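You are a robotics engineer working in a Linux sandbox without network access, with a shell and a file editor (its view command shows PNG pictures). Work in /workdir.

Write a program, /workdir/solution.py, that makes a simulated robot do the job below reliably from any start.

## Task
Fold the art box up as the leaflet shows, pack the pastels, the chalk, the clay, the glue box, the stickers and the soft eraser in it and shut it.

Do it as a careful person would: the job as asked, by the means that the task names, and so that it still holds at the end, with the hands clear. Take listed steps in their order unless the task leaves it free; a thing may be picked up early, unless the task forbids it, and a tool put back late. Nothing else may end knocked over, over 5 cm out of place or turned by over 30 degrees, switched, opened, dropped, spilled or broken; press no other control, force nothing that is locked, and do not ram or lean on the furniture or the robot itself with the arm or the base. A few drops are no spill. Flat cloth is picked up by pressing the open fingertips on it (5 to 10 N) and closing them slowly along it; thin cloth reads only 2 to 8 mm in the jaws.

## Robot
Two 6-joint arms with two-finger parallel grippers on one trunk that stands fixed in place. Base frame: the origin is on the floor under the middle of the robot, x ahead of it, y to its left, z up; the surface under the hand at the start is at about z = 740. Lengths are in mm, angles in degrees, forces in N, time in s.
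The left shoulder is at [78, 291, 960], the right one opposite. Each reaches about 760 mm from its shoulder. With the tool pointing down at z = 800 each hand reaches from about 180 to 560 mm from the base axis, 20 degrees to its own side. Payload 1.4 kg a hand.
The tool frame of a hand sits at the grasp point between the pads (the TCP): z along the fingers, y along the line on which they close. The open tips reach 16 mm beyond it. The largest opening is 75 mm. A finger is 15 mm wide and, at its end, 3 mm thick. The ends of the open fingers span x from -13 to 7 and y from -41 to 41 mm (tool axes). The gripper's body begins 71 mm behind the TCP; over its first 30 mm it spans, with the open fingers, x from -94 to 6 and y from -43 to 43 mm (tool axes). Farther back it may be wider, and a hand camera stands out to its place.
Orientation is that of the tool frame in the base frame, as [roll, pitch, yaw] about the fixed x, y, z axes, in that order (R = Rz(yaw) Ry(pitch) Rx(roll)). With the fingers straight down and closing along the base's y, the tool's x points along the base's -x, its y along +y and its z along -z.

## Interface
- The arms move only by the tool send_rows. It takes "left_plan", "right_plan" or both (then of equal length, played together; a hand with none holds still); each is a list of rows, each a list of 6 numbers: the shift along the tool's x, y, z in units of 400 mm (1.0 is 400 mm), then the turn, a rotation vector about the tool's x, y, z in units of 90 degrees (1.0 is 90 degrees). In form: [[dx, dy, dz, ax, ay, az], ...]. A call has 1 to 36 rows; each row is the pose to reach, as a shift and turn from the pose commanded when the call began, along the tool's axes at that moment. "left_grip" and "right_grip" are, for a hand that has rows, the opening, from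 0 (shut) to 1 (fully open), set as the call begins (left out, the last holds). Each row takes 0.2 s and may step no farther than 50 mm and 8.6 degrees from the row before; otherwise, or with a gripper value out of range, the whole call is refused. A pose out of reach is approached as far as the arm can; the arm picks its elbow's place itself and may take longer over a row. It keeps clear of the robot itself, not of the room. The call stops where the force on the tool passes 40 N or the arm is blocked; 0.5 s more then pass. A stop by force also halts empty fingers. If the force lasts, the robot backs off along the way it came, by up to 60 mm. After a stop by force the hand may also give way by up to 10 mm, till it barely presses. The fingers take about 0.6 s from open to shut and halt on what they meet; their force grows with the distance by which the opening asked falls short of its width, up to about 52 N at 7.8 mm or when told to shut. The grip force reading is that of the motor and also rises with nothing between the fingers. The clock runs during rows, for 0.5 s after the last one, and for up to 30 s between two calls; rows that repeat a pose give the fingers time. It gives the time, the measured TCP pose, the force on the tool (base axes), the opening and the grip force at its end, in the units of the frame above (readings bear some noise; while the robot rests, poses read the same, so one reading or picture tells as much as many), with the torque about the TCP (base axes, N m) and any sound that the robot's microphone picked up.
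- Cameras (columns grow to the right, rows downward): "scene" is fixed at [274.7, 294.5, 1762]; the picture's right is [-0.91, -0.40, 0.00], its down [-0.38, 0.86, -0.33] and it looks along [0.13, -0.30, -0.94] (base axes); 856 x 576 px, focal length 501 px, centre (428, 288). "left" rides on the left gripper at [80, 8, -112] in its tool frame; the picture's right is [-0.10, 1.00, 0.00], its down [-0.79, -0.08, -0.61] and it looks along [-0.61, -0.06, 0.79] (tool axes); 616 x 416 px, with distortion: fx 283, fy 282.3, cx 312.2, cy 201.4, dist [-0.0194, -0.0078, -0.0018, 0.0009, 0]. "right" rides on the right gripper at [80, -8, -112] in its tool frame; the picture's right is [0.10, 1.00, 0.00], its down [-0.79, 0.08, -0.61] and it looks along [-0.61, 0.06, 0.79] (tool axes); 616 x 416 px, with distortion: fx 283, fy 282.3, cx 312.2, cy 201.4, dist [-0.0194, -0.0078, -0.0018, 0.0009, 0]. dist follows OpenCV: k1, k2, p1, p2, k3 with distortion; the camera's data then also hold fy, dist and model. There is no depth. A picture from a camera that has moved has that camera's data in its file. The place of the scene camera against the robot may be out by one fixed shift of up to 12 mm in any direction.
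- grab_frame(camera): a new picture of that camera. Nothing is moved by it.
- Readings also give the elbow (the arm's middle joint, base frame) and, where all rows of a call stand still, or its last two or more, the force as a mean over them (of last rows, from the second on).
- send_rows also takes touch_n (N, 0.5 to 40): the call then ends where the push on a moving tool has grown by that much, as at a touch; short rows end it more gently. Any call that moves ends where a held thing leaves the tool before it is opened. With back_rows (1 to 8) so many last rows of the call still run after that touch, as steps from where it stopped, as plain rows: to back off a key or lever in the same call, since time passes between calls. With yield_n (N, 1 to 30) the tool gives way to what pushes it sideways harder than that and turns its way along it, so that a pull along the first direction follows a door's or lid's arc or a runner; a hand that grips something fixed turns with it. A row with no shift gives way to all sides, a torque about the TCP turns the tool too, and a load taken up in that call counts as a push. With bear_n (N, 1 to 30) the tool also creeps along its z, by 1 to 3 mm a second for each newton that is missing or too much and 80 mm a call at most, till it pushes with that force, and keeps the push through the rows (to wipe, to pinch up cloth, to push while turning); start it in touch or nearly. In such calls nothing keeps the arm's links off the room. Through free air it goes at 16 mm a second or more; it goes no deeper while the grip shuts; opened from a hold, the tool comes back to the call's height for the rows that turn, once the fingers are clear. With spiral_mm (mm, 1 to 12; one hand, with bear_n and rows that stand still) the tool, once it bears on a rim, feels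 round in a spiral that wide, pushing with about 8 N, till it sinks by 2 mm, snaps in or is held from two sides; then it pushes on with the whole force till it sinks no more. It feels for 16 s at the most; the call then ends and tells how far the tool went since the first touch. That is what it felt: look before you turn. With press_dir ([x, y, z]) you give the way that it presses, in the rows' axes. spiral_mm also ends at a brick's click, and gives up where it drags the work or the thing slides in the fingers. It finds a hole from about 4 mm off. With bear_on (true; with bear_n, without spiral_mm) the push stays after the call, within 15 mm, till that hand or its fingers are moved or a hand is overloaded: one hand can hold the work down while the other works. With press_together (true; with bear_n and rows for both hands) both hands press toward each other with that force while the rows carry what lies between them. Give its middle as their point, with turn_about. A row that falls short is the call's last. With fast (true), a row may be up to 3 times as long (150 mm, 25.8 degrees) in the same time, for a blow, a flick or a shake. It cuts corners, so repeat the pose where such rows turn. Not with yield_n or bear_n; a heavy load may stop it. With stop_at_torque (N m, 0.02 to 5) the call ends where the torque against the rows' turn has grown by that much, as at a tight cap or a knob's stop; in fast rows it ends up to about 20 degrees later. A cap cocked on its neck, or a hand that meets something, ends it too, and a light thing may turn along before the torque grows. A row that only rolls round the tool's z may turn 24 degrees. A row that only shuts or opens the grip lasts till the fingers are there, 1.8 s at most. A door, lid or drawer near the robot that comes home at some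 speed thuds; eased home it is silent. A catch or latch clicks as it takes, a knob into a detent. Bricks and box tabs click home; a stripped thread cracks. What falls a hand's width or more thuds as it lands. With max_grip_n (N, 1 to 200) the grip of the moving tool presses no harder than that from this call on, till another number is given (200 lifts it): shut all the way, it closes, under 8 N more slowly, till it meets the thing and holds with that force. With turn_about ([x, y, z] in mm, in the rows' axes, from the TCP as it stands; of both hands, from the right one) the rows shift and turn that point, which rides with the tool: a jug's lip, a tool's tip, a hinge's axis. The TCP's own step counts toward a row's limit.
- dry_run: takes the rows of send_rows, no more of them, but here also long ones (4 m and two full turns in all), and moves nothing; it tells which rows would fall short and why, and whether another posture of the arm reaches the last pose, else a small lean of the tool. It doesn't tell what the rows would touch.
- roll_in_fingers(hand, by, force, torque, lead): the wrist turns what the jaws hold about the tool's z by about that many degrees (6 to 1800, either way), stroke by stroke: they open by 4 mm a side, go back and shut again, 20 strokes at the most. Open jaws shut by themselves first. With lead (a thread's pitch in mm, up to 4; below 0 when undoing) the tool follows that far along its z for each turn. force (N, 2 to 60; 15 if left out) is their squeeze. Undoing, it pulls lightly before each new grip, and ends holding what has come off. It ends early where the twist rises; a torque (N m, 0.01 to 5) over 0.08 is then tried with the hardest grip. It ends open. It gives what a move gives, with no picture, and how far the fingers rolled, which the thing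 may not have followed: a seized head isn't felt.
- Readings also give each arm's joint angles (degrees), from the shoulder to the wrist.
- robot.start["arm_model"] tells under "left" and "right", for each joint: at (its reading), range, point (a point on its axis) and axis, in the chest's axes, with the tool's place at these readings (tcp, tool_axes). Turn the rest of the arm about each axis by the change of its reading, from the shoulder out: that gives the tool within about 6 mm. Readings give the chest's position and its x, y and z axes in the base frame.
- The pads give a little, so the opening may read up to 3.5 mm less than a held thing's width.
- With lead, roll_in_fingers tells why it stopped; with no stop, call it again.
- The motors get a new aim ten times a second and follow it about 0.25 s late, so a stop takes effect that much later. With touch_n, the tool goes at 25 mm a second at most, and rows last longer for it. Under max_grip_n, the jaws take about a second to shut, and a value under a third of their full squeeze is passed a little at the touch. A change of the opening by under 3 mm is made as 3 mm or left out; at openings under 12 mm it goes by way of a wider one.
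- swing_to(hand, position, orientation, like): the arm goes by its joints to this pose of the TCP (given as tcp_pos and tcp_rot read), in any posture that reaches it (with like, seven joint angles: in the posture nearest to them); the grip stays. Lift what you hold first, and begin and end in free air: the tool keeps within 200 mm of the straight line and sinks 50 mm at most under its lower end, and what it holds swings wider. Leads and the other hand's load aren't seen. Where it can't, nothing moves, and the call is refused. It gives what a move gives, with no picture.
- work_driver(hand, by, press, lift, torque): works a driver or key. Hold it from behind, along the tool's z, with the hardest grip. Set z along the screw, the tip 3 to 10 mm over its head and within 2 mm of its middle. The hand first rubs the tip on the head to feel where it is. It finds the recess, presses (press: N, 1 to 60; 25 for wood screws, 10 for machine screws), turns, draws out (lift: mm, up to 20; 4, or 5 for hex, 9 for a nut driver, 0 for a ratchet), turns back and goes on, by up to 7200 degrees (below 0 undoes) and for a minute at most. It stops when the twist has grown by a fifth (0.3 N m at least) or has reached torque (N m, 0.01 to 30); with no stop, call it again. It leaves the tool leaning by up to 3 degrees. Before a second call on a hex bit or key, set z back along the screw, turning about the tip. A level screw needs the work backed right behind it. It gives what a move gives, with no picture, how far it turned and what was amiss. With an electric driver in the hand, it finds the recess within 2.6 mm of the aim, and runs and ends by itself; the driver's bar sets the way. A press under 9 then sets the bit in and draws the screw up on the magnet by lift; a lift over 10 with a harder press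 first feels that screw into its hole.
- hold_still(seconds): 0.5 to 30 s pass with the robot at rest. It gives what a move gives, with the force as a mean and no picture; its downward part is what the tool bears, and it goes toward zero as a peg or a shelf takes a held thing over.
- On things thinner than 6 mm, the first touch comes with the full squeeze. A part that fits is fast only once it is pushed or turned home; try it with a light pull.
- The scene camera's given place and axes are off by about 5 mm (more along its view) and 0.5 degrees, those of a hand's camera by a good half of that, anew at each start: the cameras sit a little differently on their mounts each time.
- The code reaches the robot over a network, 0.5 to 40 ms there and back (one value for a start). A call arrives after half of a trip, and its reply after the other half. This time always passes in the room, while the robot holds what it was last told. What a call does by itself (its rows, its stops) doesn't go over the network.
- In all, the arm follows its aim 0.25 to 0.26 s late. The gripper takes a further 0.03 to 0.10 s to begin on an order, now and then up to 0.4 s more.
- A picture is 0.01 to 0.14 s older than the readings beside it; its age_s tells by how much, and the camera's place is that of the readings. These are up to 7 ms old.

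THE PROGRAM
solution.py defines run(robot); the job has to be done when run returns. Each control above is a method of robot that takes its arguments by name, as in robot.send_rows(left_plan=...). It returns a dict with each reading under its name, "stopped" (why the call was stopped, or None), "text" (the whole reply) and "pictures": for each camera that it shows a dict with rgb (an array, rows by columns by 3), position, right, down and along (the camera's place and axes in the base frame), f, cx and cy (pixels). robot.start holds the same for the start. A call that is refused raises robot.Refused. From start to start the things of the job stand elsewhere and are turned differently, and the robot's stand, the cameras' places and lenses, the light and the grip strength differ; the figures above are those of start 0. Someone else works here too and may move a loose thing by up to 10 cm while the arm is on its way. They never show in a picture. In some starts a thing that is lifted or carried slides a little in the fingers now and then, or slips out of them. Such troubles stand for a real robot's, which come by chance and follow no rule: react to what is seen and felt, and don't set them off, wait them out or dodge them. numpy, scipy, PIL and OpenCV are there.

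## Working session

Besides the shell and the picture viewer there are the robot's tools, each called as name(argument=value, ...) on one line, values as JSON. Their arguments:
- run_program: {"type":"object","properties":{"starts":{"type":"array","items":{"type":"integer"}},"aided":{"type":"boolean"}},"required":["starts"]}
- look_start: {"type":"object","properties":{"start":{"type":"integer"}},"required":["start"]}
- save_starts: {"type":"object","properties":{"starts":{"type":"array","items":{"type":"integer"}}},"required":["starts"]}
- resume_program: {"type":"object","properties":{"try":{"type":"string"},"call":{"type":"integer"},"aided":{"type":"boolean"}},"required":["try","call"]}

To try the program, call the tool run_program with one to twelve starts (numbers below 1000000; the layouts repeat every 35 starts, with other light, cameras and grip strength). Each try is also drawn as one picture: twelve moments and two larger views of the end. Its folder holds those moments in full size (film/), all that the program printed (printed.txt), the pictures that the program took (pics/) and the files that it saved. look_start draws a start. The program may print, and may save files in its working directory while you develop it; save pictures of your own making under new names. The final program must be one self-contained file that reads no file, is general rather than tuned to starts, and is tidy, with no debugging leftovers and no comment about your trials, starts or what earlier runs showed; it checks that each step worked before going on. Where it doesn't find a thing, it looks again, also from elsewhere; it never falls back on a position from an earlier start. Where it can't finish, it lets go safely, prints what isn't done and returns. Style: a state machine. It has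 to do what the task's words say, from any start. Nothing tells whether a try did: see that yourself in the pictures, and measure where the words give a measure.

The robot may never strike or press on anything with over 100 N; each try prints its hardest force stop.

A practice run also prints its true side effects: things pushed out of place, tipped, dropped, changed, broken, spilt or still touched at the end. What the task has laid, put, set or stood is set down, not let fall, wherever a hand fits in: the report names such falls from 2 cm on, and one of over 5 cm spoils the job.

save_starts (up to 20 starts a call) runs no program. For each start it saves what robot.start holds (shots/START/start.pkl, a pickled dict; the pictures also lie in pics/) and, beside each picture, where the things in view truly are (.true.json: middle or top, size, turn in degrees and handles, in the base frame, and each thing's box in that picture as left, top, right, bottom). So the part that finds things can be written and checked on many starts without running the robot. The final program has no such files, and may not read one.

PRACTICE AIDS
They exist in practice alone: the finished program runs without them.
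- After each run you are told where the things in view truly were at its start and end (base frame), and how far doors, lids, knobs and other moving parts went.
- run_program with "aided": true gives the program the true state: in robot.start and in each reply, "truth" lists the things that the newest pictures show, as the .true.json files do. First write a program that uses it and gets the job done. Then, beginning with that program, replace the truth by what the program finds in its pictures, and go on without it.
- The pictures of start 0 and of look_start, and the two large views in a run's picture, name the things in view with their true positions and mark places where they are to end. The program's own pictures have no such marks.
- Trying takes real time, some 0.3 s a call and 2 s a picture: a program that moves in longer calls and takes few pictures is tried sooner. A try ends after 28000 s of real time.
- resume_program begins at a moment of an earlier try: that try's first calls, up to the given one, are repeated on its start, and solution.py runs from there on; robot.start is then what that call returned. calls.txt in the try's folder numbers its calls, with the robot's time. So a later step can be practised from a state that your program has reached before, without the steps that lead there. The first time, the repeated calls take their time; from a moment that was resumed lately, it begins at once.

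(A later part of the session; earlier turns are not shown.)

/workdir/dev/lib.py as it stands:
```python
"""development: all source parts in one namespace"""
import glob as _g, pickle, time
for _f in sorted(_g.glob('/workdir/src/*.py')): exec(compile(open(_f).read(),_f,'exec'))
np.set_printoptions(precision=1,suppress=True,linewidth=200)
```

```bash
cd /workdir; cat src/f_body.py src/i_survey.py
```

```text
# ---------------------------------------------------------------- moving the arms

class Trouble(Exception):
    """A step cannot be done as things stand."""


class NoWay(Trouble):
    """An arm cannot get where it should; it has run into nothing."""


class Step(namedtuple('Step', 'pose force point', defaults=((0, 0, 0), TIP))):
    """A pose of the tool, and the force with which a point of the tool is to push there."""

    def moved(self, T):
        return Step(T @ self.pose, T[:3, :3] @ np.asarray(self.force, float), self.point)


def steps(path, T=np.eye(4)):
    """A pose, a step or a list of them as a list of steps, moved by T."""
    path = path if isinstance(path, list) else [path]
    return [(step if isinstance(step, Step) else Step(step)).moved(T) for step in path]


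class Arm:
    """An arm's readings, and its kinematics both as read (plain) and as calibrated (kin)."""
    adrift = True  # whether the commanded pose is known only roughly
    holding = False  # whether the jaws are shut on something
    load = None  # the thing that it carries

    def __init__(self, side, mirror=1):
        self.side, self.mirror = side, mirror
        self.plain, self.kin = Kinematics(side), Kinematics(side, 0 * ARM_DOUBT)
        self.name = side if mirror == 1 else {'left': 'right', 'right': 'left'}[side]
        self.camera = Camera(self.name, self)
        self.command = self.goal = None

    def read(self, reply):
        self.q = np.array(reply[self.name + '_joint angles'], float)[JOINTS]
        turn = Rotation.from_euler('xyz', reply[self.name + '_tcp_rot'], degrees=True).as_matrix()
        self.reported = self.reflect(pose(reply[self.name + '_tcp_pos'], turn))
        self.force = np.multiply(reply[self.name + '_wrist_force'], [1, self.mirror, 1])
        self.opening = reply[self.name + '_grip_width']
        if self.command is None:
            self.command = self.goal = self.reported

    def reflect(self, T):
        """Turns a pose as the robot has it into the one that the program has, or back."""
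        return T * np.outer([1, self.mirror, 1, 1], [1, self.mirror, 1, 1])

    @property
    def pose(self):
        """Where the tool really is."""
        return self.kin.forward(self.q) @ inv(self.plain.forward(self.q)) @ self.reported

    def solve(self, poses):
        return self.kin.inverse(poses)

    def command_for(self, step):
        """The pose to command: beyond the step's by as much as the soft joints give under its force."""
        q, slack = self.solve(step.pose)
        if slack < -2:
            raise NoWay(f'a pose is out of reach of the {self.name} arm')
        T, points, axes = self.kin.chain(q)
        torques = np.cross(axes, (app(T, step.point) - points) / 1000) @ np.asarray(step.force, float)
        return self.plain.forward(q + np.degrees(torques / STIFFNESS) + torques * FLEX)


class Body:
    """Both arms, and what they have to keep clear of.

    With mirror = -1 the program sees the robot and the room with left and right swapped.
    """

    def __init__(self, robot):
        self.robot, self.reply = robot, robot.start
        self.reset(1)

    def reset(self, mirror):
        self.left, self.right, self.scene = Arm('left', mirror), Arm('right', mirror), Camera('scene')
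        self.mirror, self.box, self.blocks, self.heard = mirror, None, {}, ''
        self.note(self.reply)

    def note(self, reply):
        self.reply = {name: value for name, value in reply.items() if name != 'pictures'}
        for arm in (self.left, self.right):
            arm.read(reply)
        self.heard += ' '.join(line for line in reply.get('text', '').split('\n') if line.startswith('heard'))
        return reply

    def other(self, arm):
        return self.right if arm is self.left else self.left

    def see(self, camera):
        balls = [arm.kin.balls(arm.q, arm.opening) for arm in (self.left, self.right)]
        picture = self.robot.grab_frame(camera=camera.name)['pictures'][camera.name]
        return View(camera, picture if self.mirror == 1 else reflected(picture), [np.concatenate(part) for part in zip(*balls)])

    def anchor(self, arm):
        """Commands a pose outright, so that rows count from a known one. The hand must be in free air."""
        T = arm.reflect(arm.command)
        turn = Rotation.from_matrix(T[:3, :3]).as_euler('xyz', degrees=True)
        self.note(self.robot.swing_to(hand=arm.name, position=T[:3, 3].tolist(), orientation=turn.tolist()))
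        arm.adrift = False

    def room(self, arm, q, opening, box=None, other=None, touching=(), skip=()):
        """The least room round the arm in each posture.

        The fingers may meet the panels in touching, and with the floor the table; what is in skip does not count at all.
        """
        centres, radii = arm.kin.balls(q, opening)
        hand = slice(FINGER_BALLS, len(radii) - 12)
        own = np.linalg.norm(centres[..., hand, None, :] - centres[..., None, -3:, :], axis=-1) - radii[hand, None] - radii[-3:] - 5
        centres, radii = centres[..., :-1, :], radii[:-1]
        if arm.load is not None:
            T = arm.kin.forward(q) @ arm.load.pose
            length, width, height = arm.load.size
            spots = np.array([(x * (length - height) / 2, y * (width - height) / 2, 0)
                              for x in (-1, -0.33, 0.33, 1) for y in (-1, 1)])
            held = spots @ np.swapaxes(T[..., :3, :3], -1, -2) + T[..., None, :3, 3]
            centres, radii = np.concatenate([centres, held], -2), np.r_[radii, np.full(len(spots), height * 0.6)]
        room = Block(pose(TRUNK.mean(0)), TRUNK[1] - TRUNK[0]).room(centres, radii + 12)
        if 'partner' not in skip:
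            partner = self.other(arm)
            others, other_radii = partner.kin.balls(partner.q if other is None else other, partner.opening)
            squares = (centres ** 2).sum(-1)[..., None] + (others ** 2).sum(-1) - 2 * centres @ others.T
            room = np.minimum(room, (np.sqrt(np.maximum(squares, 0)) - 1.25 * other_radii).min(-1) - 1.25 * radii - 4)
        for name, block in self.blocks.items():
            if name not in skip:
                room = np.minimum(room, block.room(centres, radii))
        if (box or self.box) is not None:
            room = np.minimum(room, (box or self.box).room(centres, radii, skip, touching))
        height = (centres[..., 2] - radii - TABLE)[..., FINGER_BALLS * ('floor' in touching):]
        return np.min([room.min(-1), height.min(-1), own.min((-1, -2))], 0)

    def margin(self, arm, poses, opening, box=None, other=None, touching=PANELS, skip=()):
        """For each pose the least of the joints' slack and the room round the arm; below 0 it will not do."""
        q, margin = arm.solve(np.asarray(poses))
        reached = margin > 0
        if reached.any():
            room = self.room(arm, q[reached], np.broadcast_to(opening, margin.shape)[reached], box, other, touching, skip)
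            margin[reached] = np.minimum(margin[reached], room)
        return margin

    def route(self, arm, goal, opening, skip=0):
        """Postures that lead to the goal through free air, and by how much they keep clear; skip rules out the likeliest."""
        first = arm.plain.inverse(arm.command)[0]
        last, slack = arm.solve(goal)
        if slack < -2:
            raise NoWay(f'a pose is out of reach of the {arm.name} arm')
        levers = np.array([8, 8, 6, 4, 3.5, 2.5])  # about how many mm the hand moves for a degree of each joint
        ends = self.room(arm, np.array([first, last]), opening)
        random, count = np.random.default_rng(skip), 160
        spread = np.linspace(0.2, 1, count)[:, None]

        def raised(q, level):
            moves = random.uniform([0, 0, -60], [130, 80, 130], (count, 3)) * spread ** 0.5
            moves[:5] = np.outer(level, [1, 0, 0])
            T = arm.kin.forward(q)
            inward = unit((arm.kin.base - T[:3, 3]) * [1, 1, 0])
            lifted, slack = arm.solve(np.array([up(pose(max(pull, 0) * inward) @ T @ pose([0, 0, -back]), height) for height, back, pull in moves]))
            return np.where(slack[:, None] > 0, lifted, q)

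        starts, stops = raised(first, np.arange(5) * 40), raised(last, np.arange(5) * 40)
        middles = (starts + stops) / 2
        middles[5:] += (spread * random.normal([-4, -5, 0, 0, 0, 0], [18, 14, 18, 20, 20, 20], (count, 6)))[5:]
        routes = np.stack(np.broadcast_arrays(first, starts, np.clip(middles, *(LIMITS + [3, -3]).T), stops, last), 1)
        costs = np.linalg.norm(np.diff(routes, axis=1) * levers, axis=-1).sum(1)
        costs += 4 * (arm.load is not None) * arm.kin.forward(routes)[..., 2, 3].max(1)
        best = None
        for stops in routes[np.argsort(costs)[skip:]]:
            way = np.vstack([np.linspace(a, b, int(np.linalg.norm((a - b) * levers) / 25) + 2)[1:]
                             for a, b in zip(stops, stops[1:]) if np.abs(a - b).max() > 0.01] or [last])
            wanted = np.minimum(ends[0] + 0.1 * np.linalg.norm((way - first) * levers, axis=1),
                                ends[1] + 0.1 * np.linalg.norm((way - last) * levers, axis=1))
            spare = (self.room(arm, way, opening) - np.minimum(wanted - 3, 20)).min()
            if best is None or spare > best[1]:
                best = way, spare
            if spare >= 0:
                break
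        return best

    def travel(self, arm, goal, opening=None):
        """Goes to a pose through free air."""
        for skip in (0, 10, 30):
            way, spare = self.route(arm, goal, max(arm.opening, opening or 0), skip)
            if spare < -22:
                raise NoWay(f'there is no free way for the {arm.name} arm')
            arm.goal, commands = goal, list(arm.plain.forward(way[(len(way) - 1) % 2::2]))
            try:
                self.play({arm: commands}, {} if opening is None else {arm: opening}, 49 if arm.load is None else 26, 8.4)
            except NoWay:
                continue
            if arm.adrift or (gap(arm.command, arm.reported) > [20, 8]).any():
                self.anchor(arm)
            return
        raise NoWay(f'the {arm.name} arm does not get where it should')

    def go(self, paths, openings=(), **options):
        """Moves one arm or both along straight lines through their steps."""
        paths = {arm: steps(path) for arm, path in paths.items()}
        commands = {arm: [arm.command_for(step) for step in path] for arm, path in paths.items()}
        for arm, path in paths.items():
            arm.goal = path[-1].pose
        self.play(commands, dict(openings), **options)

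    def grip(self, arm, opening, wait=3, **options):
        self.play({arm: [arm.command]}, {arm: opening}, wait=wait, **options)

    def play(self, commands, openings, stride=25, turn=8, wait=0, **options):
        """Sends the commanded poses as rows; wait rows more repeat the last."""
        rows = {arm: [arm.command] for arm in commands}
        for k in range(max(map(len, commands.values()))):
            legs = {arm: (rows[arm][-1], path[min(k, len(path) - 1)]) for arm, path in commands.items()}
            count = max(1, math.ceil(max((gap(*leg) / [stride, turn]).max() for leg in legs.values())))
            for arm, leg in legs.items():
                rows[arm] += [blend(*leg, (i + 1) / count) for i in range(count)]
        rows = {arm: path[1:] + path[-1:] * wait for arm, path in rows.items()}
        while any(rows.values()):
            call, done = dict(options), 36
            for arm, path in rows.items():
                shifts = [arm.reflect(inv(arm.command) @ row) for row in path[:done]]
                call[arm.name + '_plan'] = [np.r_[T[:3, 3] / 400, logr(T[:3, :3]) / (np.pi / 2)].tolist() for T in shifts]
                if arm in openings:
                    call[arm.name + '_grip'] = float(np.clip(openings[arm] / OPEN, 0, 1))
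                arm.holding = openings.get(arm, 0) == 0 and (arm.holding or openings.get(arm) == 0) and arm.opening > 0.7
            reply = self.note(self.robot.send_rows(**call))
            stop = reply['stopped'] or ''
            failed = stop or 'out of reach' in reply['text']
            for arm, path in rows.items():
                arm.command, arm.adrift = (arm.reported, True) if failed else (path[:done][-1], arm.adrift)
            if 'left the tool' in stop and not any(arm.holding and arm.name in stop for arm in rows):
                done = int(re.search(r'row (\d+)', stop + ' row 1')[1])  # the fingers only lost touch with something
                return self.play({arm: path[min(done, len(path) - 1):] for arm, path in rows.items()}, openings, stride, turn, **options)
            if failed:
                raise Trouble(f'an arm was {stop}') if stop else NoWay('a move fell short')
            rows = {arm: path[done:] for arm, path in rows.items()}


# ---------------------------------------------------------------- looking round

# where the left hand stands to look round (x, y, heading, pitch); the right one stands opposite, but not as far out
STATIONS = ((330, 230, -55, 5), (350, 300, -5, 15), (340, 310, 40, 5), (260, 470, 15, 0), (320, 310, -10, -15))
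MORE_STATIONS = ((430, 330, 25, 10), (440, 200, -20, 5), (280, 320, 70, -10), (400, 330, -40, -10))


class Lookout(Body):
    """Finds the box, the things and the table, and keeps track of them."""
    table = None

    def rest(self, arm):
        """Takes an arm out of the way, to its own side."""
        if gap(arm.goal, REST[arm.side]).max() > 1:
            self.travel(arm, REST[arm.side])

    def look_round(self, stations):
        """Pictures of the whole table, from both hands and from the scene camera."""
        views = []
        for x, y, heading, pitch in stations:
            for arm in (self.left, self.right):
                out, turn = (y, heading) if arm.name == 'left' or y < 400 else (330, 0)
                station = pose([x, -out * arm.kin.sign, 965], hand_down(-turn * arm.kin.sign, pitch))
                if self.margin(arm, [station], OPEN)[0] > 0:
                    with contextlib.suppress(NoWay):
                        self.travel(arm, station, OPEN)
            views += [self.see(self.left.camera), self.see(self.right.camera)]
            views += [self.see(self.scene)] if abs(heading) > 5 else []
        return views

    def look_at_blank(self, arm, count=5):
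        """Pictures of the blank's corners from postures that differ as much as they can."""
        random = np.random.default_rng(0)
        corners = [app(self.box.floor, [x, y, 0]) for x in (-110, 110) for y in (-120, 120)]
        poses = np.array([tip_at(corners[k % 4], hand_down(*random.uniform([-100, -30, -30], [100, 30, 30])),
                                 (-20, 0, random.uniform(130, 220))) for k in range(600)])
        poses = poses[self.margin(arm, poses, OPEN, touching=()) > 20]
        postures, chosen = arm.solve(poses)[0], []
        spacing = np.linalg.norm(postures - postures.mean(0), axis=1)
        for _ in range(min(count, len(poses))):
            chosen.append(spacing.argmax())
            spacing = np.linalg.norm(postures[:, None] - postures[chosen], axis=-1).min(1)
        views = []
        while chosen:
            chosen.sort(key=lambda k: -np.linalg.norm(postures[k] - arm.q))
            self.travel(arm, poses[chosen.pop()])
            views.append(self.see(arm.camera))
        self.rest(arm)
        return views

    def look(self, doubt=ON_TABLE, earlier=(), **ranges):
        """Brings the box up to date from all three cameras; if its edges are not where they were, it is sought anew."""
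        before = self.box
        if doubt is not IN_HAND:
            self.box = self.box.but(on_table(*self.box.floor[:2, 3], yaw_of(self.box.floor)))
        self.views = [self.see(camera) for camera in (self.scene, self.left.camera, self.right.camera)] + list(earlier)
        box = track(self.box, self.views, ranges, doubt).box
        share = borne_out(box, self.views)
        if share < 0.55 and doubt is not IN_HAND:
            self.log('  lost', round(share, 2))
            for view in self.views:
                view.pose = view.expected()
            other = track(locate(self.box, self.views), self.views, ranges, 2.5 * ON_TABLE).box
            box = other if borne_out(other, self.views) > share + 0.1 else box
        self.box = box
        self.blocks.update({name: Block(box.floor @ inv(before.floor) @ block.pose, block.size)
                            for name, block in self.blocks.items() if name in THINGS and before.holds(block)})

    def vantage(self, arm, middle, sights, shun):
        """A pose, unlike those of the views in shun, from which the hand's camera sees the most of something round a point.

        For a view, sights gives each part's points that are in sight and how many it has in all.
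        """
        random = np.random.default_rng(len(shun))
        poses = np.array([tip_at(middle, hand_down(*random.uniform([-130, -25, -25], [130, 30, 25])),
                                 random.uniform([-20, -40, 90], [30, 40, 210])) for _ in range(300)])
        poses = poses[self.margin(arm, poses, OPEN, touching=()) > 15][:60]
        partner, view = self.other(arm), copy.copy(arm.camera.latest)
        centres, radii = partner.kin.balls(partner.q, partner.opening)

        def worth(T):
            view.pose, shares = T @ arm.camera.seat, []
            for points, count in sights(view):
                rays, balls = points - view.pose[:3, 3], centres - view.pose[:3, 3]
                along = np.clip(rays @ balls.T / (rays ** 2).sum(1, keepdims=True), 0, 1)
                shares.append(np.sqrt((np.linalg.norm(along[..., None] * rays[:, None] - balls, axis=-1) > radii + 12).all(1).sum() / count))
            alike = sum(np.exp(-np.linalg.norm(view.pose[:3, 3] - other.pose[:3, 3]) / 80) for other in shun)
            return np.mean(shares) + min(shares) - alike - gap(T, arm.pose) @ [0.0005, 0.002]

        return max(poses, key=worth, default=arm.pose)

    def face_panels(self, arm, ranges, shun=()):
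        """Takes a hand to where its camera sees some panels wherever they are in their ranges."""
        states = [self.box] + [self.box.but(**{name: ends[k] for name, ends in ranges.items()}) for k in (0, 1)]

        def sights(view):
            return [(edges.points[edges.panel == k], (RIM_PANEL == k).sum()) for box in states
                    for edges in [visible_edges(box, view, np.isin(NAMES, list(ranges)))] for k in map(NAMES.index, ranges)]

        self.travel(arm, self.vantage(arm, np.mean([box.corners(name).mean(0) for box in states for name in ranges], 0), sights, shun), OPEN)

    def face_thing(self, arm, name, shun=()):
        """Takes a hand to where its camera sees a thing and the room round it."""
        block = self.blocks[name]
        points = np.vstack([Block(block.pose, np.add(block.size, [more, more, 0])).corners() for more in (0, 12, 24)])

        def sights(view):
            sight = in_sight(view, block.pose[:3, 3], self.box, self.things(but=name))
            return [(points[sample(sight, view.project(points)[None])[0] > 0.5], len(points))]

        self.travel(arm, self.vantage(arm, block.pose[:3, 3], sights, shun), OPEN)

    def inspect(self, arm, doubt=ON_TABLE, **ranges):
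        """Measures some creases with the help of a free hand, from one place after another till they are seen well."""
        earlier, expected = [], self.box.angles
        for _ in range(3):
            self.box = self.box.but(**expected)
            self.face_panels(arm, ranges, earlier)
            self.look(doubt, earlier, **ranges)
            earlier.append(arm.camera.latest)
            evidence = [support(self.box, self.views, np.isin(NAMES, name)) for name in ranges]
            self.log('  evidence', np.round(evidence).tolist())
            if all(found > max(0.5 * count, 8) for found, count in evidence):
                return

    def things(self, but=None):
        return [block for name, block in self.blocks.items() if name in THINGS and name != but]

    def find_near(self, name, views, looks):
        """A thing that is near where it was: in these pictures or, after at least so many looks, in those of the nearer hand."""
        before = self.blocks[name]
        near = np.linalg.norm(GRID - before.pose[:2, 3], axis=-1) < 160
        arm = min((self.left, self.right), key=lambda arm: gap(arm.pose, before.pose)[0])
        for look in range(4):
            if look:
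                with contextlib.suppress(NoWay):
                    self.face_thing(arm, name, [view for view in views if view.camera is arm.camera])
                views += [self.see(arm.camera), self.see(self.scene)]
            if look >= looks:
                block = find_thing(name, views, self.box, self.things(but=name), near, before.pose[2, 3] - TABLE)
                if block and (lies_flat(block, self.things(but=name)) or look > 1):
                    return block
        return None

    def find_again(self, name, views=(), looks=0):
        """Brings a thing up to date: from close by if it is near where it was, else by looking all round."""
        views = list(views)
        block = self.find_near(name, views, looks) if name in self.blocks else None
        for stations in (STATIONS, MORE_STATIONS):
            if block is None:
                views += self.look_round(stations)
                block = find_thing(name, views, self.box, self.things(but=name))
                for arm in (self.left, self.right):
                    self.rest(arm)
        self.found(name, views, block)
        if block is None:
            if name in self.blocks and not self.box.holds(self.blocks[name]):
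                del self.blocks[name]
            raise Trouble(f'the {name} is not to be seen')
        self.blocks[name] = block

    def survey(self):
        for arm in (self.left, self.right):
            self.anchor(arm)
        views = self.look_round(STATIONS)
        self.record(views)
        blank = find_blank(views)
        if blank is None:
            views += self.look_round(MORE_STATIONS)
            blank = find_blank(views)
        if blank is None:
            raise Trouble('the flat box is not to be seen')
        if blank.floor[1, 1] < 0 and self.mirror == 1:
            self.reset(-1)
            return 'survey'
        self.box, self.blocks['table'] = blank, Table(views, blank, [])
        views += self.look_at_blank(self.right) + self.look_at_blank(self.left)
        self.box = calibrate(blank, views, 2)[0]
        self.record(views)
        for stations in ((), MORE_STATIONS):
            if any(name not in self.blocks for name in THINGS):
                views += self.look_round(stations)
                found = {name: find_thing(name, views, self.box, where=~footprint(self.box)) for name in THINGS}
                self.blocks.update({name: block for name, block in found.items() if block})
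        self.table = self.blocks['table'] = Table(views, self.box, self.things())
        self.record(views)
        return 'plan_work'
```

```bash
cd /workdir; for s in 6 15; do echo "--- $s"; grep -v -E '^( {4,}[^ >]|  File|Traceback|lib.Trouble)' runs/063_start$s/log.txt | cut -c1-190 | grep -n -A40 front_ears | head -60; done; cat dev/harness2.py
```

```text
--- 6
32:== front_ears at call 111, 215 s, cpu 0.0
33-plan 12
34-  grip: r tip [ 128.7 -114.3   35.2] err [0.4 2.8 2. ] [ 0.3 -0.3 -0.1] F [0.6 1.2 0.9] w 2.2
35-  bent: r tip [ 79.8 -47.4  34.9] err [2.1 0.1 1.3] [-0.3 -0.7  0.4] F [0.9 0.9 0.9] w 2.2
36-SNAP 6 far_front_ear 0.84 [381. -69.] -25 err [-1.3  0.4 -0.2] tilt 0 ffe=86
37-  evidence [[74.0, 88.0]]
38:== front_ears at call 124, 240 s, cpu 0.5
39-plan -27
40-  grip: r tip [-127.1 -114.2   34.2] err [2.1 2.4 1.2] [ 0.3 -0.  -0.1] F [ 0.5 -2.2  0.3] w 2.1
41-  bent: r tip [-59.5 -85.   34.8] err [-0.3  2.   0.6] [ 0.3  0.1 -0.3] F [-0.5  0.2  1.3] w 2.1
42-SNAP 7 near_front_ear 0.81 [380. -69.] -25 err [-1.6  0.2 -0.1] tilt 0 nfe=42
43-  evidence [[37.0, 53.0]]
44:== front_ears at call 136, 258 s, cpu 0.6
45-plan -11
46-  grip: r tip [ -71.9 -114.4   34.5] err [1.8 1.  0.5] [ 0.3 -0.6 -0.1] F [ 0.9 -0.3 -0.2] w 2.1
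47-  bent: r tip [-58.7 -74.9  36. ] err [1.1 0.8 1.7] [ 0.1 -0.4 -0.8] F [-0.8 -2.1  1.4] w 2.1
48-SNAP 8 near_front_ear 0.84 [380. -69.] -25 err [-1.   0.4 -0.1] tilt 0 nfe=48
49-  evidence [[57.0, 72.0]]
50:== front_ears at call 148, 279 s, cpu 0.6
51-plan -11
52-  grip: r tip [ -68.  -111.2   34. ] err [1.6 0.5 0.4] [ 0.3 -0.2  0.1] F [ 0.1 -2.3  1. ] w 2.2
53-  bent: r tip [-58.4 -75.   35.5] err [1.  0.7 1.8] [ 0.1 -0.3 -0.9] F [0.9 0.2 0.2] w 2.1
54-SNAP 9 near_front_ear 0.84 [380. -69.] -25 err [-0.8  0.3 -0.2] tilt 0 nfe=51
55-  evidence [[61.0, 79.0]]
56:== front_ears at call 160, 293 s, cpu 0.6
57-plan -11
58-  grip: r tip [ -66.1 -110.    34.4] err [2.2 0.3 0.8] [0.5 0.  0.3] F [ 1.  -1.2  0.6] w 2.2
59-  bent: r tip [-57.9 -75.1  35.8] err [1.4 0.7 2.2] [ 0.  -0.3 -1.2] F [-0.5 -1.   0.4] w 2.1
60-SNAP 10 near_front_ear 0.84 [380. -69.] -25 err [-0.6  0.3 -0. ] tilt 0 nfe=53
61-  evidence [[61.0, 79.0]]
62:== front_ears at call 172, 307 s, cpu 0.5
63-plan -11
64-  grip: r tip [ -66.9 -107.8   32.5] err [ 0.7  1.4 -1.2] [ 0.4 -0.1  0.1] F [ 0.8 -1.9  1.5] w 2.2
65-  bent: r tip [-59.3 -75.6  33.4] err [ 0.2  0.1 -0.5] [-0.1 -0.4 -0.7] F [-2.  -0.9 -1.1] w 2.1
66-SNAP 11 near_front_ear 0.83 [380. -69.] -25 err [-0.6  0.4 -0.2] tilt 0 nfe=54
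67-  evidence [[60.0, 79.0]]
68:== front_ears at call 184, 322 s, cpu 0.5
69-plan -11
70-  grip: r tip [ -66.3 -107.7   35. ] err [0.9 0.9 1.2] [ 0.5 -0.1  0.2] F [ 0.7 -1.8  1.5] w 2.2
71-  bent: r tip [-59.  -75.7  36.1] err [0.5 0.  2.2] [ 0.1 -0.3 -1.2] F [-0.1  0.2  0.6] w 2.1
72-SNAP 12 near_front_ear 0.84 [379. -69.] -25 err [-1.   0.2 -0.1] tilt 0 nfe=55
73-  evidence [[59.0, 79.0]]
74:== front_ears at call 196, 336 s, cpu 0.5
75-plan -11
76-  grip: r tip [ -66.2 -107.1   35.3] err [0.6 1.  1.5] [ 0.5 -0.2 -0. ] F [ 0.1 -0.4  0.8] w 2.2
77-  bent: r tip [-59.  -75.2  36.1] err [0.5 0.6 2.3] [ 0.1 -0.2 -1.1] F [1.  0.2 2.1] w 2.1
78-SNAP 13 near_front_ear 0.84 [379. -69.] -25 err [-0.6  0.5  0. ] tilt 0 nfe=55
79-  evidence [[60.0, 79.0]]
80:== front_ears at call 208, 350 s, cpu 0.5
81:PRINT front_ears: the right hand cannot reach its work
82-== recover at call 208, 350 s, cpu 0.1
83-SNAP 14 far_front_ear near_front_ear 0.87 [379. -70.] -25 err [-0.  -0.6 -0.3] tilt 0 ffe=88/86 nfe=56
84-SNAP 15 far_front_ear near_front_ear 0.85 [379. -70.] -25 err [-0.4 -0.1 -0. ] tilt 0 near=90/87 ffe=88 nfe=56
85-  evidence [[61.0, 70.0], [49.0, 60.0]]
86:== front_ears at call 220, 366 s, cpu 0.7
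87:PRINT front_ears: the right hand cannot reach its work
88-== recover at call 226, 377 s, cpu 0.1
89-SNAP 16 far_front_ear near_front_ear 0.85 [379. -70.] -25 err [-0.3 -0.  -0.3] tilt 0 ffe=88/86 nfe=56
90-SNAP 17 far_front_ear near_front_ear 0.85 [379. -70.] -25 err [-0.3  0.2 -0.3] tilt 0 near=90/87 ffe=88 nfe=56
91-  evidence [[61.0, 70.0], [49.0, 60.0]]
--- 15
40:== front_ears at call 126, 247 s, cpu 0.0
41-plan 12
42-  grip: r tip [ 129.1 -115.2   34.2] err [1.2 2.  0.8] [ 0.3 -0.4  0.1] F [-0.1  0.8  0.1] w 2.2
43-  bent: r tip [ 79.4 -47.5  34.1] err [1.9 0.  0.7] [-0.2 -0.5  0.6] F [0.3 0.3 0.8] w 2.2
44-SNAP 6 far_front_ear 0.84 [380. -82.] -20 err [-1.9  0.5 -0.1] tilt 0 ffe=86
45-  evidence [[60.0, 69.0]]
46:== front_ears at call 139, 272 s, cpu 0.5
47-plan -34
48-  grip: r tip [-129.  -116.6   33.9] err [0.7 0.2 1.6] [ 0.1 -0.2  0.1] F [-0.1 -0.3  0.3] w 2.2
49-  bent: r tip [-61.2 -97.3  36.6] err [1.3 0.6 1.5] [ 0.2 -0.3 -0.4] F [0.2 1.  1.8] w 2.2
50-SNAP 7 near_front_ear 0.80 [379. -83.] -20 err [-1.4  0.3 -0.2] tilt 0 nfe=30
51-  evidence [[31.0, 52.0]]
52:== front_ears at call 151, 289 s, cpu 0.7
53-plan -11
54-  grip: r tip [ -79.6 -120.5   35.7] err [2.  0.1 1.4] [ 0.1 -0.2 -0.2] F [ 1.  -0.3  0.5] w 2.2
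55-  bent: r tip [-59.3 -75.1  36.8] err [1.3 0.6 1.6] [ 0.3 -0.4 -1.2] F [ 0.4 -0.6  0.7] w 2.2
56-SNAP 8 near_front_ear 0.84 [378. -82.] -20 err [-2.6  0.9 -0.3] tilt 0 nfe=53/49
57-  evidence [[38.0, 55.0]]
58:== front_ears at call 163, 307 s, cpu 0.6
59-plan -11
60-  grip: r tip [ -67.1 -108.6   35.8] err [1.9 0.7 0.9] [ 0.4 -0.1 -0.1] F [0.3 0.  0.3] w 2.2
61-  bent: r tip [-59.8 -75.6  36.5] err [1.  0.1 1.2] [ 0.2 -0.2 -0.7] F [-1.5 -0.5  0.2] w 2.2
62-SNAP 9 near_front_ear 0.84 [378. -82.] -20 err [-2.5  1.  -0.1] tilt 0 nfe=55/52
63-  evidence [[38.0, 55.0]]
64:== front_ears at call 175, 322 s, cpu 0.6
65:PRINT front_ears: the right hand cannot reach its work
66-== recover at call 175, 322 s, cpu 0.1
67-SNAP 10 far_front_ear near_front_ear 0.86 [379. -84.] -20 err [-0.8  0.4 -0.2] tilt 0 ffe=87 nfe=55/52
68-SNAP 11 far_front_ear near_front_ear 0.85 [380. -83.] -20 err [-0.8  0.8 -0.1] tilt 0 ffe=87 nfe=55/52
69-  evidence [[60.0, 70.0], [25.0, 35.0]]
70:== front_ears at call 187, 337 s, cpu 0.7
71-plan -11
72-  grip: r tip [ -66.9 -107.4   36.2] err [1.5 0.6 0.9] [0.2 0.  0. ] F [ 1.4 -1.   0.8] w 2.2
73-  bent: r tip [-60.8 -76.2  37. ] err [ 0.4 -0.5  1.2] [ 0.3 -0.1 -1.1] F [-0.1 -1.1  0.7] w 2.2
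74-SNAP 12 near_front_ear 0.83 [378. -83.] -20 err [-2.3  0.7 -0.3] tilt 0 nfe=57/53
75-  evidence [[40.0, 55.0]]
76:== front_ears at call 202, 364 s, cpu 0.6
77:PRINT front_ears: the right hand cannot reach its work
78-== recover at call 202, 364 s, cpu 0.1
79-SNAP 13 far_front_ear near_front_ear 0.86 [379. -84.] -20 err [-0.8  0.1 -0.2] tilt 0 ffe=88 nfe=57/53
80-SNAP 14 far_front_ear near_front_ear 0.85 [379. -84.] -20 err [-1.   0.5 -0.1] tilt 0 ffe=87 nfe=57/53
81-  evidence [[60.0, 70.0], [24.0, 35.0]]
82:== front_ears at call 214, 379 s, cpu 0.7
83:PRINT front_ears: the right hand cannot reach its work
84-== recover at call 220, 391 s, cpu 0.1
85-SNAP 15 far_front_ear near_front_ear 0.86 [379. -85.] -20 err [-0.6 -0.2 -0.2] tilt 0 ffe=87 nfe=57/53
86-SNAP 16 far_front_ear near_front_ear 0.85 [379. -84.] -20 err [-0.5  0.7 -0.3] tilt 0 ffe=87 nfe=56/53
87-  evidence [[60.0, 70.0], [24.0, 35.0]]
88:== front_ears at call 229, 406 s, cpu 0.7
89:PRINT front_ears: the right hand cannot reach its work
90-== recover at call 235, 418 s, cpu 0.1
91-SNAP 17 far_front_ear near_front_ear 0.86 [379. -85.] -20 err [-0.8  0.1 -0.4] tilt 0 ffe=87 nfe=57/53
92-SNAP 18 far_front_ear near_front_ear 0.85 [379. -84.] -20 err [-0.7  0.7 -0.3] tilt 0 ffe=87 nfe=56/53
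93-  evidence [[60.0, 70.0], [25.0, 35.0]]
94:== front_ears at call 244, 432 s, cpu 0.7
95:PRINT front_ears: the right hand cannot reach its work
96-== recover at call 250, 445 s, cpu 0.1
97-SNAP 19 far_front_ear near_front_ear 0.86 [379. -85.] -20 err [-0.7  0.  -0.2] tilt 0 ffe=87 nfe=57/53
98-SNAP 20 far_front_ear near_front_ear 0.85 [379. -84.] -20 err [-0.7  0.8 -0.2] tilt 0 ffe=87 nfe=56/53
99-  evidence [[60.0, 70.0], [24.0, 35.0]]
"""development only: truth-based look, checkpoints, snapshots"""
from lib import *
import re,glob,os,json,traceback
CAL25={'left':[0.24,0.26,0.29,-0.64,1.06,-2.56],'right':[0.29,-0.18,0.8,-1.46,0.75,2.89]}
LOG=[None]
def log(*a):
    if LOG[0] is None: LOG[0]=open('log.txt','w')
    print(*a,file=LOG[0],flush=True)
NAME={'art box':'floor','art box left side':'near','art box right side':'far','art box left front ear':'near_front_ear','art box right front ear':'far_front_ear',
'art box left back ear':'near_back_ear','art box right back ear':'far_back_ear','art box front wall':'front','art box wall top':'top','art box inner wall':'inner','art box back wall':'back',
'art box lid':'lid','art box lid flap':'flap','art box left lid wing':'near_wing','art box right lid wing':'far_wing'}
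SHORT={n:''.join(w[0] for w in n.split('_')) if '_' in n else n for n in PANELS}
class Count:
    def __init__(s,r,n): s.r=r; s.n=n; s.last=n; s.start=r.start; s.Refused=r.Refused
    def __getattr__(s,k):
        f=getattr(s.r,k)
        def g(**a):
            o=f(**a); s.n+=1
            if k!='grab_frame': s.last=s.n
            return o
        return g
def floor_from(T,prev):
    b=T.get('art box')
    if not b: return prev
    B=on_table(*b['centre'][:2],b['yaw']); P=[((0,0),b['centre'][:2])]
    if b['tilt']>2: return None
    for n,t in T.items():
        k=NAME.get(n)
        if k in('near','far','front','back'): P.append((PANELS[k].hinge,t['pivot'][:2]))
        if k=='lid' and 'art box back wall' in T: P.append(((0,86.6+53.1*cos(T['art box back wall']['now'])),t['pivot'][:2]))
        if k=='flap' and 'art box back wall' in T and 'art box lid' in T:
            a=T['art box back wall']['now']; P.append(((0,86.6+53.1*cos(a)+163.1*cos(a+T['art box lid']['now'])),t['pivot'][:2]))
    if len(P)<3: return B
    a=np.array([complex(*p[0]) for p in P]); c=np.array([complex(*p[1]) for p in P]); z=np.sum((c-c.mean())*np.conj(a-a.mean())); z/=abs(z); o=c.mean()-z*a.mean()
    return on_table(o.real,o.imag,np.degrees(np.angle(z)))
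def mirror_truth(T,m):
    if m==1 or not T: return T or []
    out=[]
    for t in T:
        t=dict(t); t['name']=t['name'].replace('left','@').replace('right','left').replace('@','right')
        for k in ('centre','pivot'):
            if k in t: t[k]=[t[k][0],-t[k][1],t[k][2]]
        if 'yaw' in t: t['yaw']=wrap(180-t['yaw'])
        out.append(t)
    return out
class Dev:
    log=staticmethod(log); mock=False
    def note(s,r):
        super().note(r); s.t=r['time_s']
        extra=[l for l in r.get('text','').split('\n') if l and not re.match(r'(left|right)_[a-z_ ]+: |chest|time_s|head pan|(left|right) joints allow',l)]
        if extra: log('   >>',extra)
        return r
    def go(s,paths,openings=(),**k):
        for a,p in paths.items():
            m=s.margin(a,[x.pose for x in steps(p)],dict(openings).get(a,a.opening),skip=PANELS).min()
            if m<3-6*(a.load is not None): log('  CLOSE',a.side,round(m),app(inv(s.box.floor)@steps(p)[-1].pose,TIP))
        return super().go(paths,openings,**k)
    def play(s,commands,*a,**k):
        super().play(commands,*a,**k)
        for arm in commands:
            g=gap(arm.command,arm.reported)
            if not s.mock and g[0]>15 and not s.touching(arm): log('  OFF',arm.side,g,'call',s.robot.n,arm.q,arm.plain.inverse(arm.command)[0])
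    def touching(s,arm): return gap(arm.goal,arm.pose)[0]<12
    def route(s,a,*k):
        r=super().route(a,*k)
        if r[1]<0: log('  route',a.side,round(r[1]))
        return r
    def snap(s,tag,views=None,note=''):
        if s.mock: return
        views=views or [s.see(c) for c in (s.scene,s.left.camera,s.right.camera)]
        seen={t['name']:t for v in views for t in v.raw['truth']}; ims=[]
        for v in views:
            im=np.ascontiguousarray(v.raw['pic']['rgb'][:,:,::-1]); px=visible_edges(s.box,v).pixels if note else np.zeros((0,2))
            if not v.camera.arm:
                p=app(s.box.floor,[0,50,30]); u=v.project(p); k=v.focal[0]/np.linalg.norm(p-v.pose[:3,3])*1.0
                im=cv2.warpAffine(im,np.array([[1/k,0,308-u[0]/k],[0,1/k,208-u[1]/k]]),(616,416),flags=cv2.INTER_CUBIC); px=(px-u)/k+[308,208]
            for p in px: cv2.circle(im,tuple((p*16).astype(int)),14,(0,0,255),-1,cv2.LINE_AA,4)
            ims.append(im)
        im=np.hstack(ims); cv2.putText(im,f'{s.n} {tag}',(5,25),0,.8,(0,0,255),2); cv2.imwrite(f'snap_{s.n:02d}.png',im)
        ang={NAME[n]:t['now'] for n,t in seen.items() if 'now' in t and n in NAME}; b=seen.get('art box'); Bt=floor_from(seen,None)
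        if note: pickle.dump(dict(raw=[v.raw for v in views],before=s.before,box=s.box,cal={c.name:(c.mount,c.wood,c.arm and c.arm.kin.errors) for c in (s.scene,s.left.camera,s.right.camera)}),open(f'snap_{s.n:02d}.pkl','wb'))
        e='' if Bt is None else untwist(inv(s.shift@Bt)@s.box.floor)[[0,1,5]]
        log('SNAP',s.n,tag,note,s.box.floor[:2,3].round(),round(yaw_of(s.box.floor)),'err',e,'tilt',b and b['tilt'],' '.join(f"{SHORT[n]}={v:.0f}"+(f"/{ang[n]:.0f}" if n in ang and abs(ang[n]-v)>2.5 else '' if n in ang else '?') for n,v in s.box.angles.items() if n in tag.split() or abs(ang.get(n,v)-v)>2.5)); s.n+=1
    def look(s,*a,**k):
        if s.mock: return
        s.before=(s.box,a,k); super().look(*a,**k); s.snap(' '.join(k) or 'look',s.views,f'{borne_out(s.box,s.views):.2f}')
    def inspect(s,arm,*a,**k):
        if s.mock: return s.face_panels(arm,k)
        return super().inspect(arm,*a,**k)
    def hover(s,arm,T,o):
        if s.mock: s.see=lambda c:None
        return super().hover(arm,T,o)
    def find_again(s,name,views=(),looks=0):
        if s.mock: return looks and s.face_thing(min((s.left,s.right),key=lambda a:gap(a.pose,s.blocks[name].pose)[0]),name)
        super().find_again(name,views,looks)
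    def found(s,name,views,b):
        t={t['name']:t for v in views for t in v.raw['truth']}.get(name)
        pickle.dump(dict(raw=[v.raw for v in views],poses=[v.pose for v in views],wood=[v.camera.wood for v in views],name=name,box=s.box,blocks=s.things(name),before=s.blocks.get(name),shift=s.shift),open(f'thing_{s.robot.n:03d}.pkl','wb'))
        if t and b: log('  found',name,b.pose[:3,3],'err',b.pose[:3,3]-app(s.shift,t['centre']),round(wrap(yaw_of(b.pose)-t['yaw'],90 if name=='stickers' else 180)),b.size,'tilt',t.get('tilt'),'views',len(views))
    def rep(s,tag,a,off=TIP):
        T=a.pose; B=s.box.floor; log(f'  {tag}: {a.side[0]} tip',app(inv(B)@T,off),'err',B[:3,:3].T@(app(T,off)-app(a.goal,off)),np.degrees(B[:3,:3].T@logr(T[:3,:3]@a.goal[:3,:3].T)),'F',B[:3,:3].T@a.force,'w',a.opening)
    def see(s,cam):
        balls=[a.kin.balls(a.q,a.opening) for a in (s.left,s.right)]; balls=[np.concatenate(p) for p in zip(*balls)]
        g=s.robot.grab_frame(camera=cam.name); p=g['pictures'][cam.name]; p=p if s.mirror==1 else reflected(p); v=View(cam,p,balls)
        v.raw=dict(cam=cam.arm.side if cam.arm else 'scene',pic=p,balls=balls,q=v.q,truth=mirror_truth(g.get('truth'),s.mirror),mirror=s.mirror,arms={a.side:(a.q,a.reported,a.command,a.opening) for a in (s.left,s.right)}); return v
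    def recover(s):
        if s.mock: raise RuntimeError('recover')
        return super().recover()
    def record(s,views): pickle.dump([v.raw for v in views],open('views.pkl','wb'))
    def survey(s):
        r=super().survey()
        if r!='survey':
            import shots; n=int(os.getcwd().split('start')[-1]); T={t['name']:t for t in mirror_truth(list(shots.truth(n%35).values()),s.mirror)}; b=T['art box']; s.shift=s.box.floor@inv(floor_from(T,None))
            log('blank',s.box.floor[:2,3],round(yaw_of(s.box.floor),1),'err',s.box.floor[:2,3]-b['centre'][:2],round(wrap(yaw_of(s.box.floor)-b['yaw']),1),'offsets',s.left.kin.errors,s.right.kin.errors)
            log('things',[(k[:4],(*(s.blocks[k].pose[:2,3]-T[k]['centre'][:2]).round().astype(int).tolist(),round(wrap(yaw_of(s.blocks[k].pose)-T[k]['yaw'],90 if k=='stickers' else 180)),s.blocks[k].size[2]) if k in s.blocks and k in T else k in s.blocks) for k in THINGS])
            log('table',s.table.pose[:2,3],round(yaw_of(s.table.pose),1),s.table.walls)
        return r
class DevJob(Dev,Job): pass
View.__getstate__=lambda v:{k:x for k,x in v.__dict__.items() if k not in('blue','hue','card','blank','raw')}
def launch(robot,stop=None,cls=DevJob):
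    t=robot.start.get('time_s',0); ck=None; mock=type(robot).__name__=='Mock'
    if t>0:
        best=min(glob.glob('/workdir/runs/*/k2_*.pkl'),key=lambda f:(round(abs(float(f.split('_')[-1][:-4])-t),1),-os.path.getmtime(f)))
        ck=pickle.load(open(best,'rb')); log('resume',best,t)
    if ck is None:
        j=cls(Count(robot,0)); state=getattr(j,'first','survey')
    else:
        j=cls.__new__(cls); j.__dict__.update(visits=Counter(),working='survey'); j.__dict__.update(ck['d']); j.robot=Count(robot,ck['n']); state=ck['state']
    j.n=0; j.mock=mock; robot_job[0]=j
    import lib; lib.print=lambda *a:log('PRINT',*a)
    try:
        while state and state!=stop:
            t0=time.process_time()
            state=j.step(state) if state in STATES else getattr(j,state)()
            if not mock: pickle.dump(dict(d={k:v for k,v in j.__dict__.items() if k not in('robot','views','see')},n=j.robot.last,state=state),open(f'k2_{state}_{j.t:.2f}.pkl','wb'))
            log(f'== {state} at call {j.robot.last}, {j.t:.0f} s, cpu {time.process_time()-t0:.1f}')
            if j.visits['recover']>MAXREC: break
    except Exception:
        log(''.join(traceback.format_exc().splitlines(True)[3:]))
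        if mock: raise
MAXREC=5
robot_job=[None]
```

```bash
cd /workdir; for d in runs/06[0-3]_start*; do w=$(grep -m1 '^work' $d/log.txt | cut -c1-40); a=$(grep -m1 'SNAP .* near far ' $d/log.txt | grep -o '\[[0-9. -]*\] -*[0-9]*' | head -1); b=$(grep -m1 'SNAP .* far_front_ear 0' $d/log.txt | grep -o '\[[0-9. -]*\] -*[0-9]*' | head -1); p=$(grep -A1 '== front_ears' $d/log.txt | grep plan | tr '\n' ' '); echo "$(basename $d) | $w | $a | $b | $p"; done
```

```text
060_start0 | work 1.0 [415. -18.] -20 ['pastels', 'ch | [415. -18.] -20 | [413. -18.] -20 | plan 12 plan -19 plan 12 
060_start10 | work 4.4 [ 385. -130.] -15 ['pastels'] 0 | [ 385. -130.] -15 | [ 383. -132.] -15 | plan 12 plan -27 plan 3 
060_start3 | work 7.4 [385. -34.] -20 ['chalk'] 0 | [385. -30.] -20 | [382. -29.] -20 | plan 12 plan -24 plan 3 
060_start33 | work 6.7 [385. -98.] -10 [] 0 | [387. -96.] -9 | [384. -95.] -9 | plan 12 plan -29 plan 7 
062_start1 | work 12.7 [400. -50.] -20 [] 0 | [403. -51.] -21 | [398. -53.] -20 | plan 12 plan -18 plan 12 
062_start11 | work 11.3 [430. -66.] -20 [] 0 | [431. -69.] -20 | [428. -68.] -20 | plan 12 plan -19 plan 12 
062_start16 | work 3.7 [400. -82.] -20 ['pastels', 'so | [404. -89.] -15 |  | 
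062_start19 | work 2.2 [415. -50.] -20 ['chalk', 'clay | [418. -51.] -20 | [415. -50.] -20 | plan 12 plan -21 plan 12 
062_start21 | work 6.9 [400. -50.] -20 ['clay'] 0 | [402. -51.] -20 | [399. -51.] -20 | plan 12 plan -19 plan 11 
062_start24 |  |  |  | 
062_start30 | work 8.7 [415. -50.] -20 ['pastels'] 0 | [420. -52.] -20 | [416. -50.] -20 | plan 12 plan -22 plan 12 
062_start33 | work 6.9 [385. -98.] -10 [] 0 | [ 385. -102.] -10 | [ 383. -103.] -10 | plan 12 plan -29 plan 10 
062_start34 | work -2.6 [415. -34.] -20 ['glue box'] 6 | [420. -36.] -20 | [417. -36.] -20 | plan 12 plan -19 plan 11 
062_start5 |  |  |  | 
062_start8 | work 7.0 [385. -50.] -20 ['soft eraser'] | [389. -46.] -20 | [385. -47.] -20 | plan 12 plan -21 plan 10 
062_start9 | work 5.7 [415. -66.] -20 ['clay'] 30 | [417. -68.] -20 | [415. -68.] -20 | plan 12 plan -18 plan 11 
063_start10 | work 4.4 [ 385. -130.] -15 [(424, -143,  | [ 384. -132.] -15 | [ 380. -132.] -15 | plan 12 plan -29 plan -11 plan 4 
063_start11 | work 11.1 [430. -66.] -20 [(418, -66, -2 | [428. -68.] -20 | [425. -68.] -20 | plan 12 plan -18 plan 12 
063_start12 | work 8.7 [400. -50.] -20 [(424, -50, -20 | [399. -60.] -20 | [396. -60.] -20 | plan 12 plan -18 plan 11 
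063_start15 | work 5.3 [385. -82.] -20 [(373, -82, -20 | [383. -83.] -20 | [381. -82.] -20 | plan 12 plan -34 plan -11 plan -11 plan -11 
063_start16 | work 3.7 [400. -82.] -20 [(469, -139, 3) | [399. -84.] -20 | [396. -83.] -20 | plan 12 plan -20 plan 12 
063_start24 | work -5.2 [415. -50.] -20 [(415, -50, -2 | [417. -52.] -20 | [414. -52.] -20 | plan 12 plan -18 plan 10 
063_start28 | work 4.2 [415. -82.] -15 [(415, -82, -15 | [416. -97.] -9 | [411. -98.] -10 | plan 12 plan -26 plan 12 
063_start4 | work -10.1 [ 385. -146.] -10 [(402, -295 | [ 400. -132.] -10 | [ 385. -134.] -19 | plan 12 plan -28 plan 10 
063_start5 | work 8.7 [400. -50.] -20 [(393, -34, -20 | [405. -47.] -19 | [402. -46.] -19 | plan 12 plan -20 plan 12 
063_start6 | work 8.5 [385. -66.] -25 [(385, -66, -25 | [385. -70.] -25 | [382. -69.] -25 | plan 12 plan -27 plan -11 plan -11 plan -11 plan -11 plan -11 plan -11 
063_start7 | work -7.7 [ 400. -130.] -15 [(280, -275, |  |  | 
063_start8 | work 7.0 [385. -50.] -20 [(372, -61, -8) | [409. -54.] -18 | [393. -63.] -19 | plan 12 plan -19 plan 12 
```

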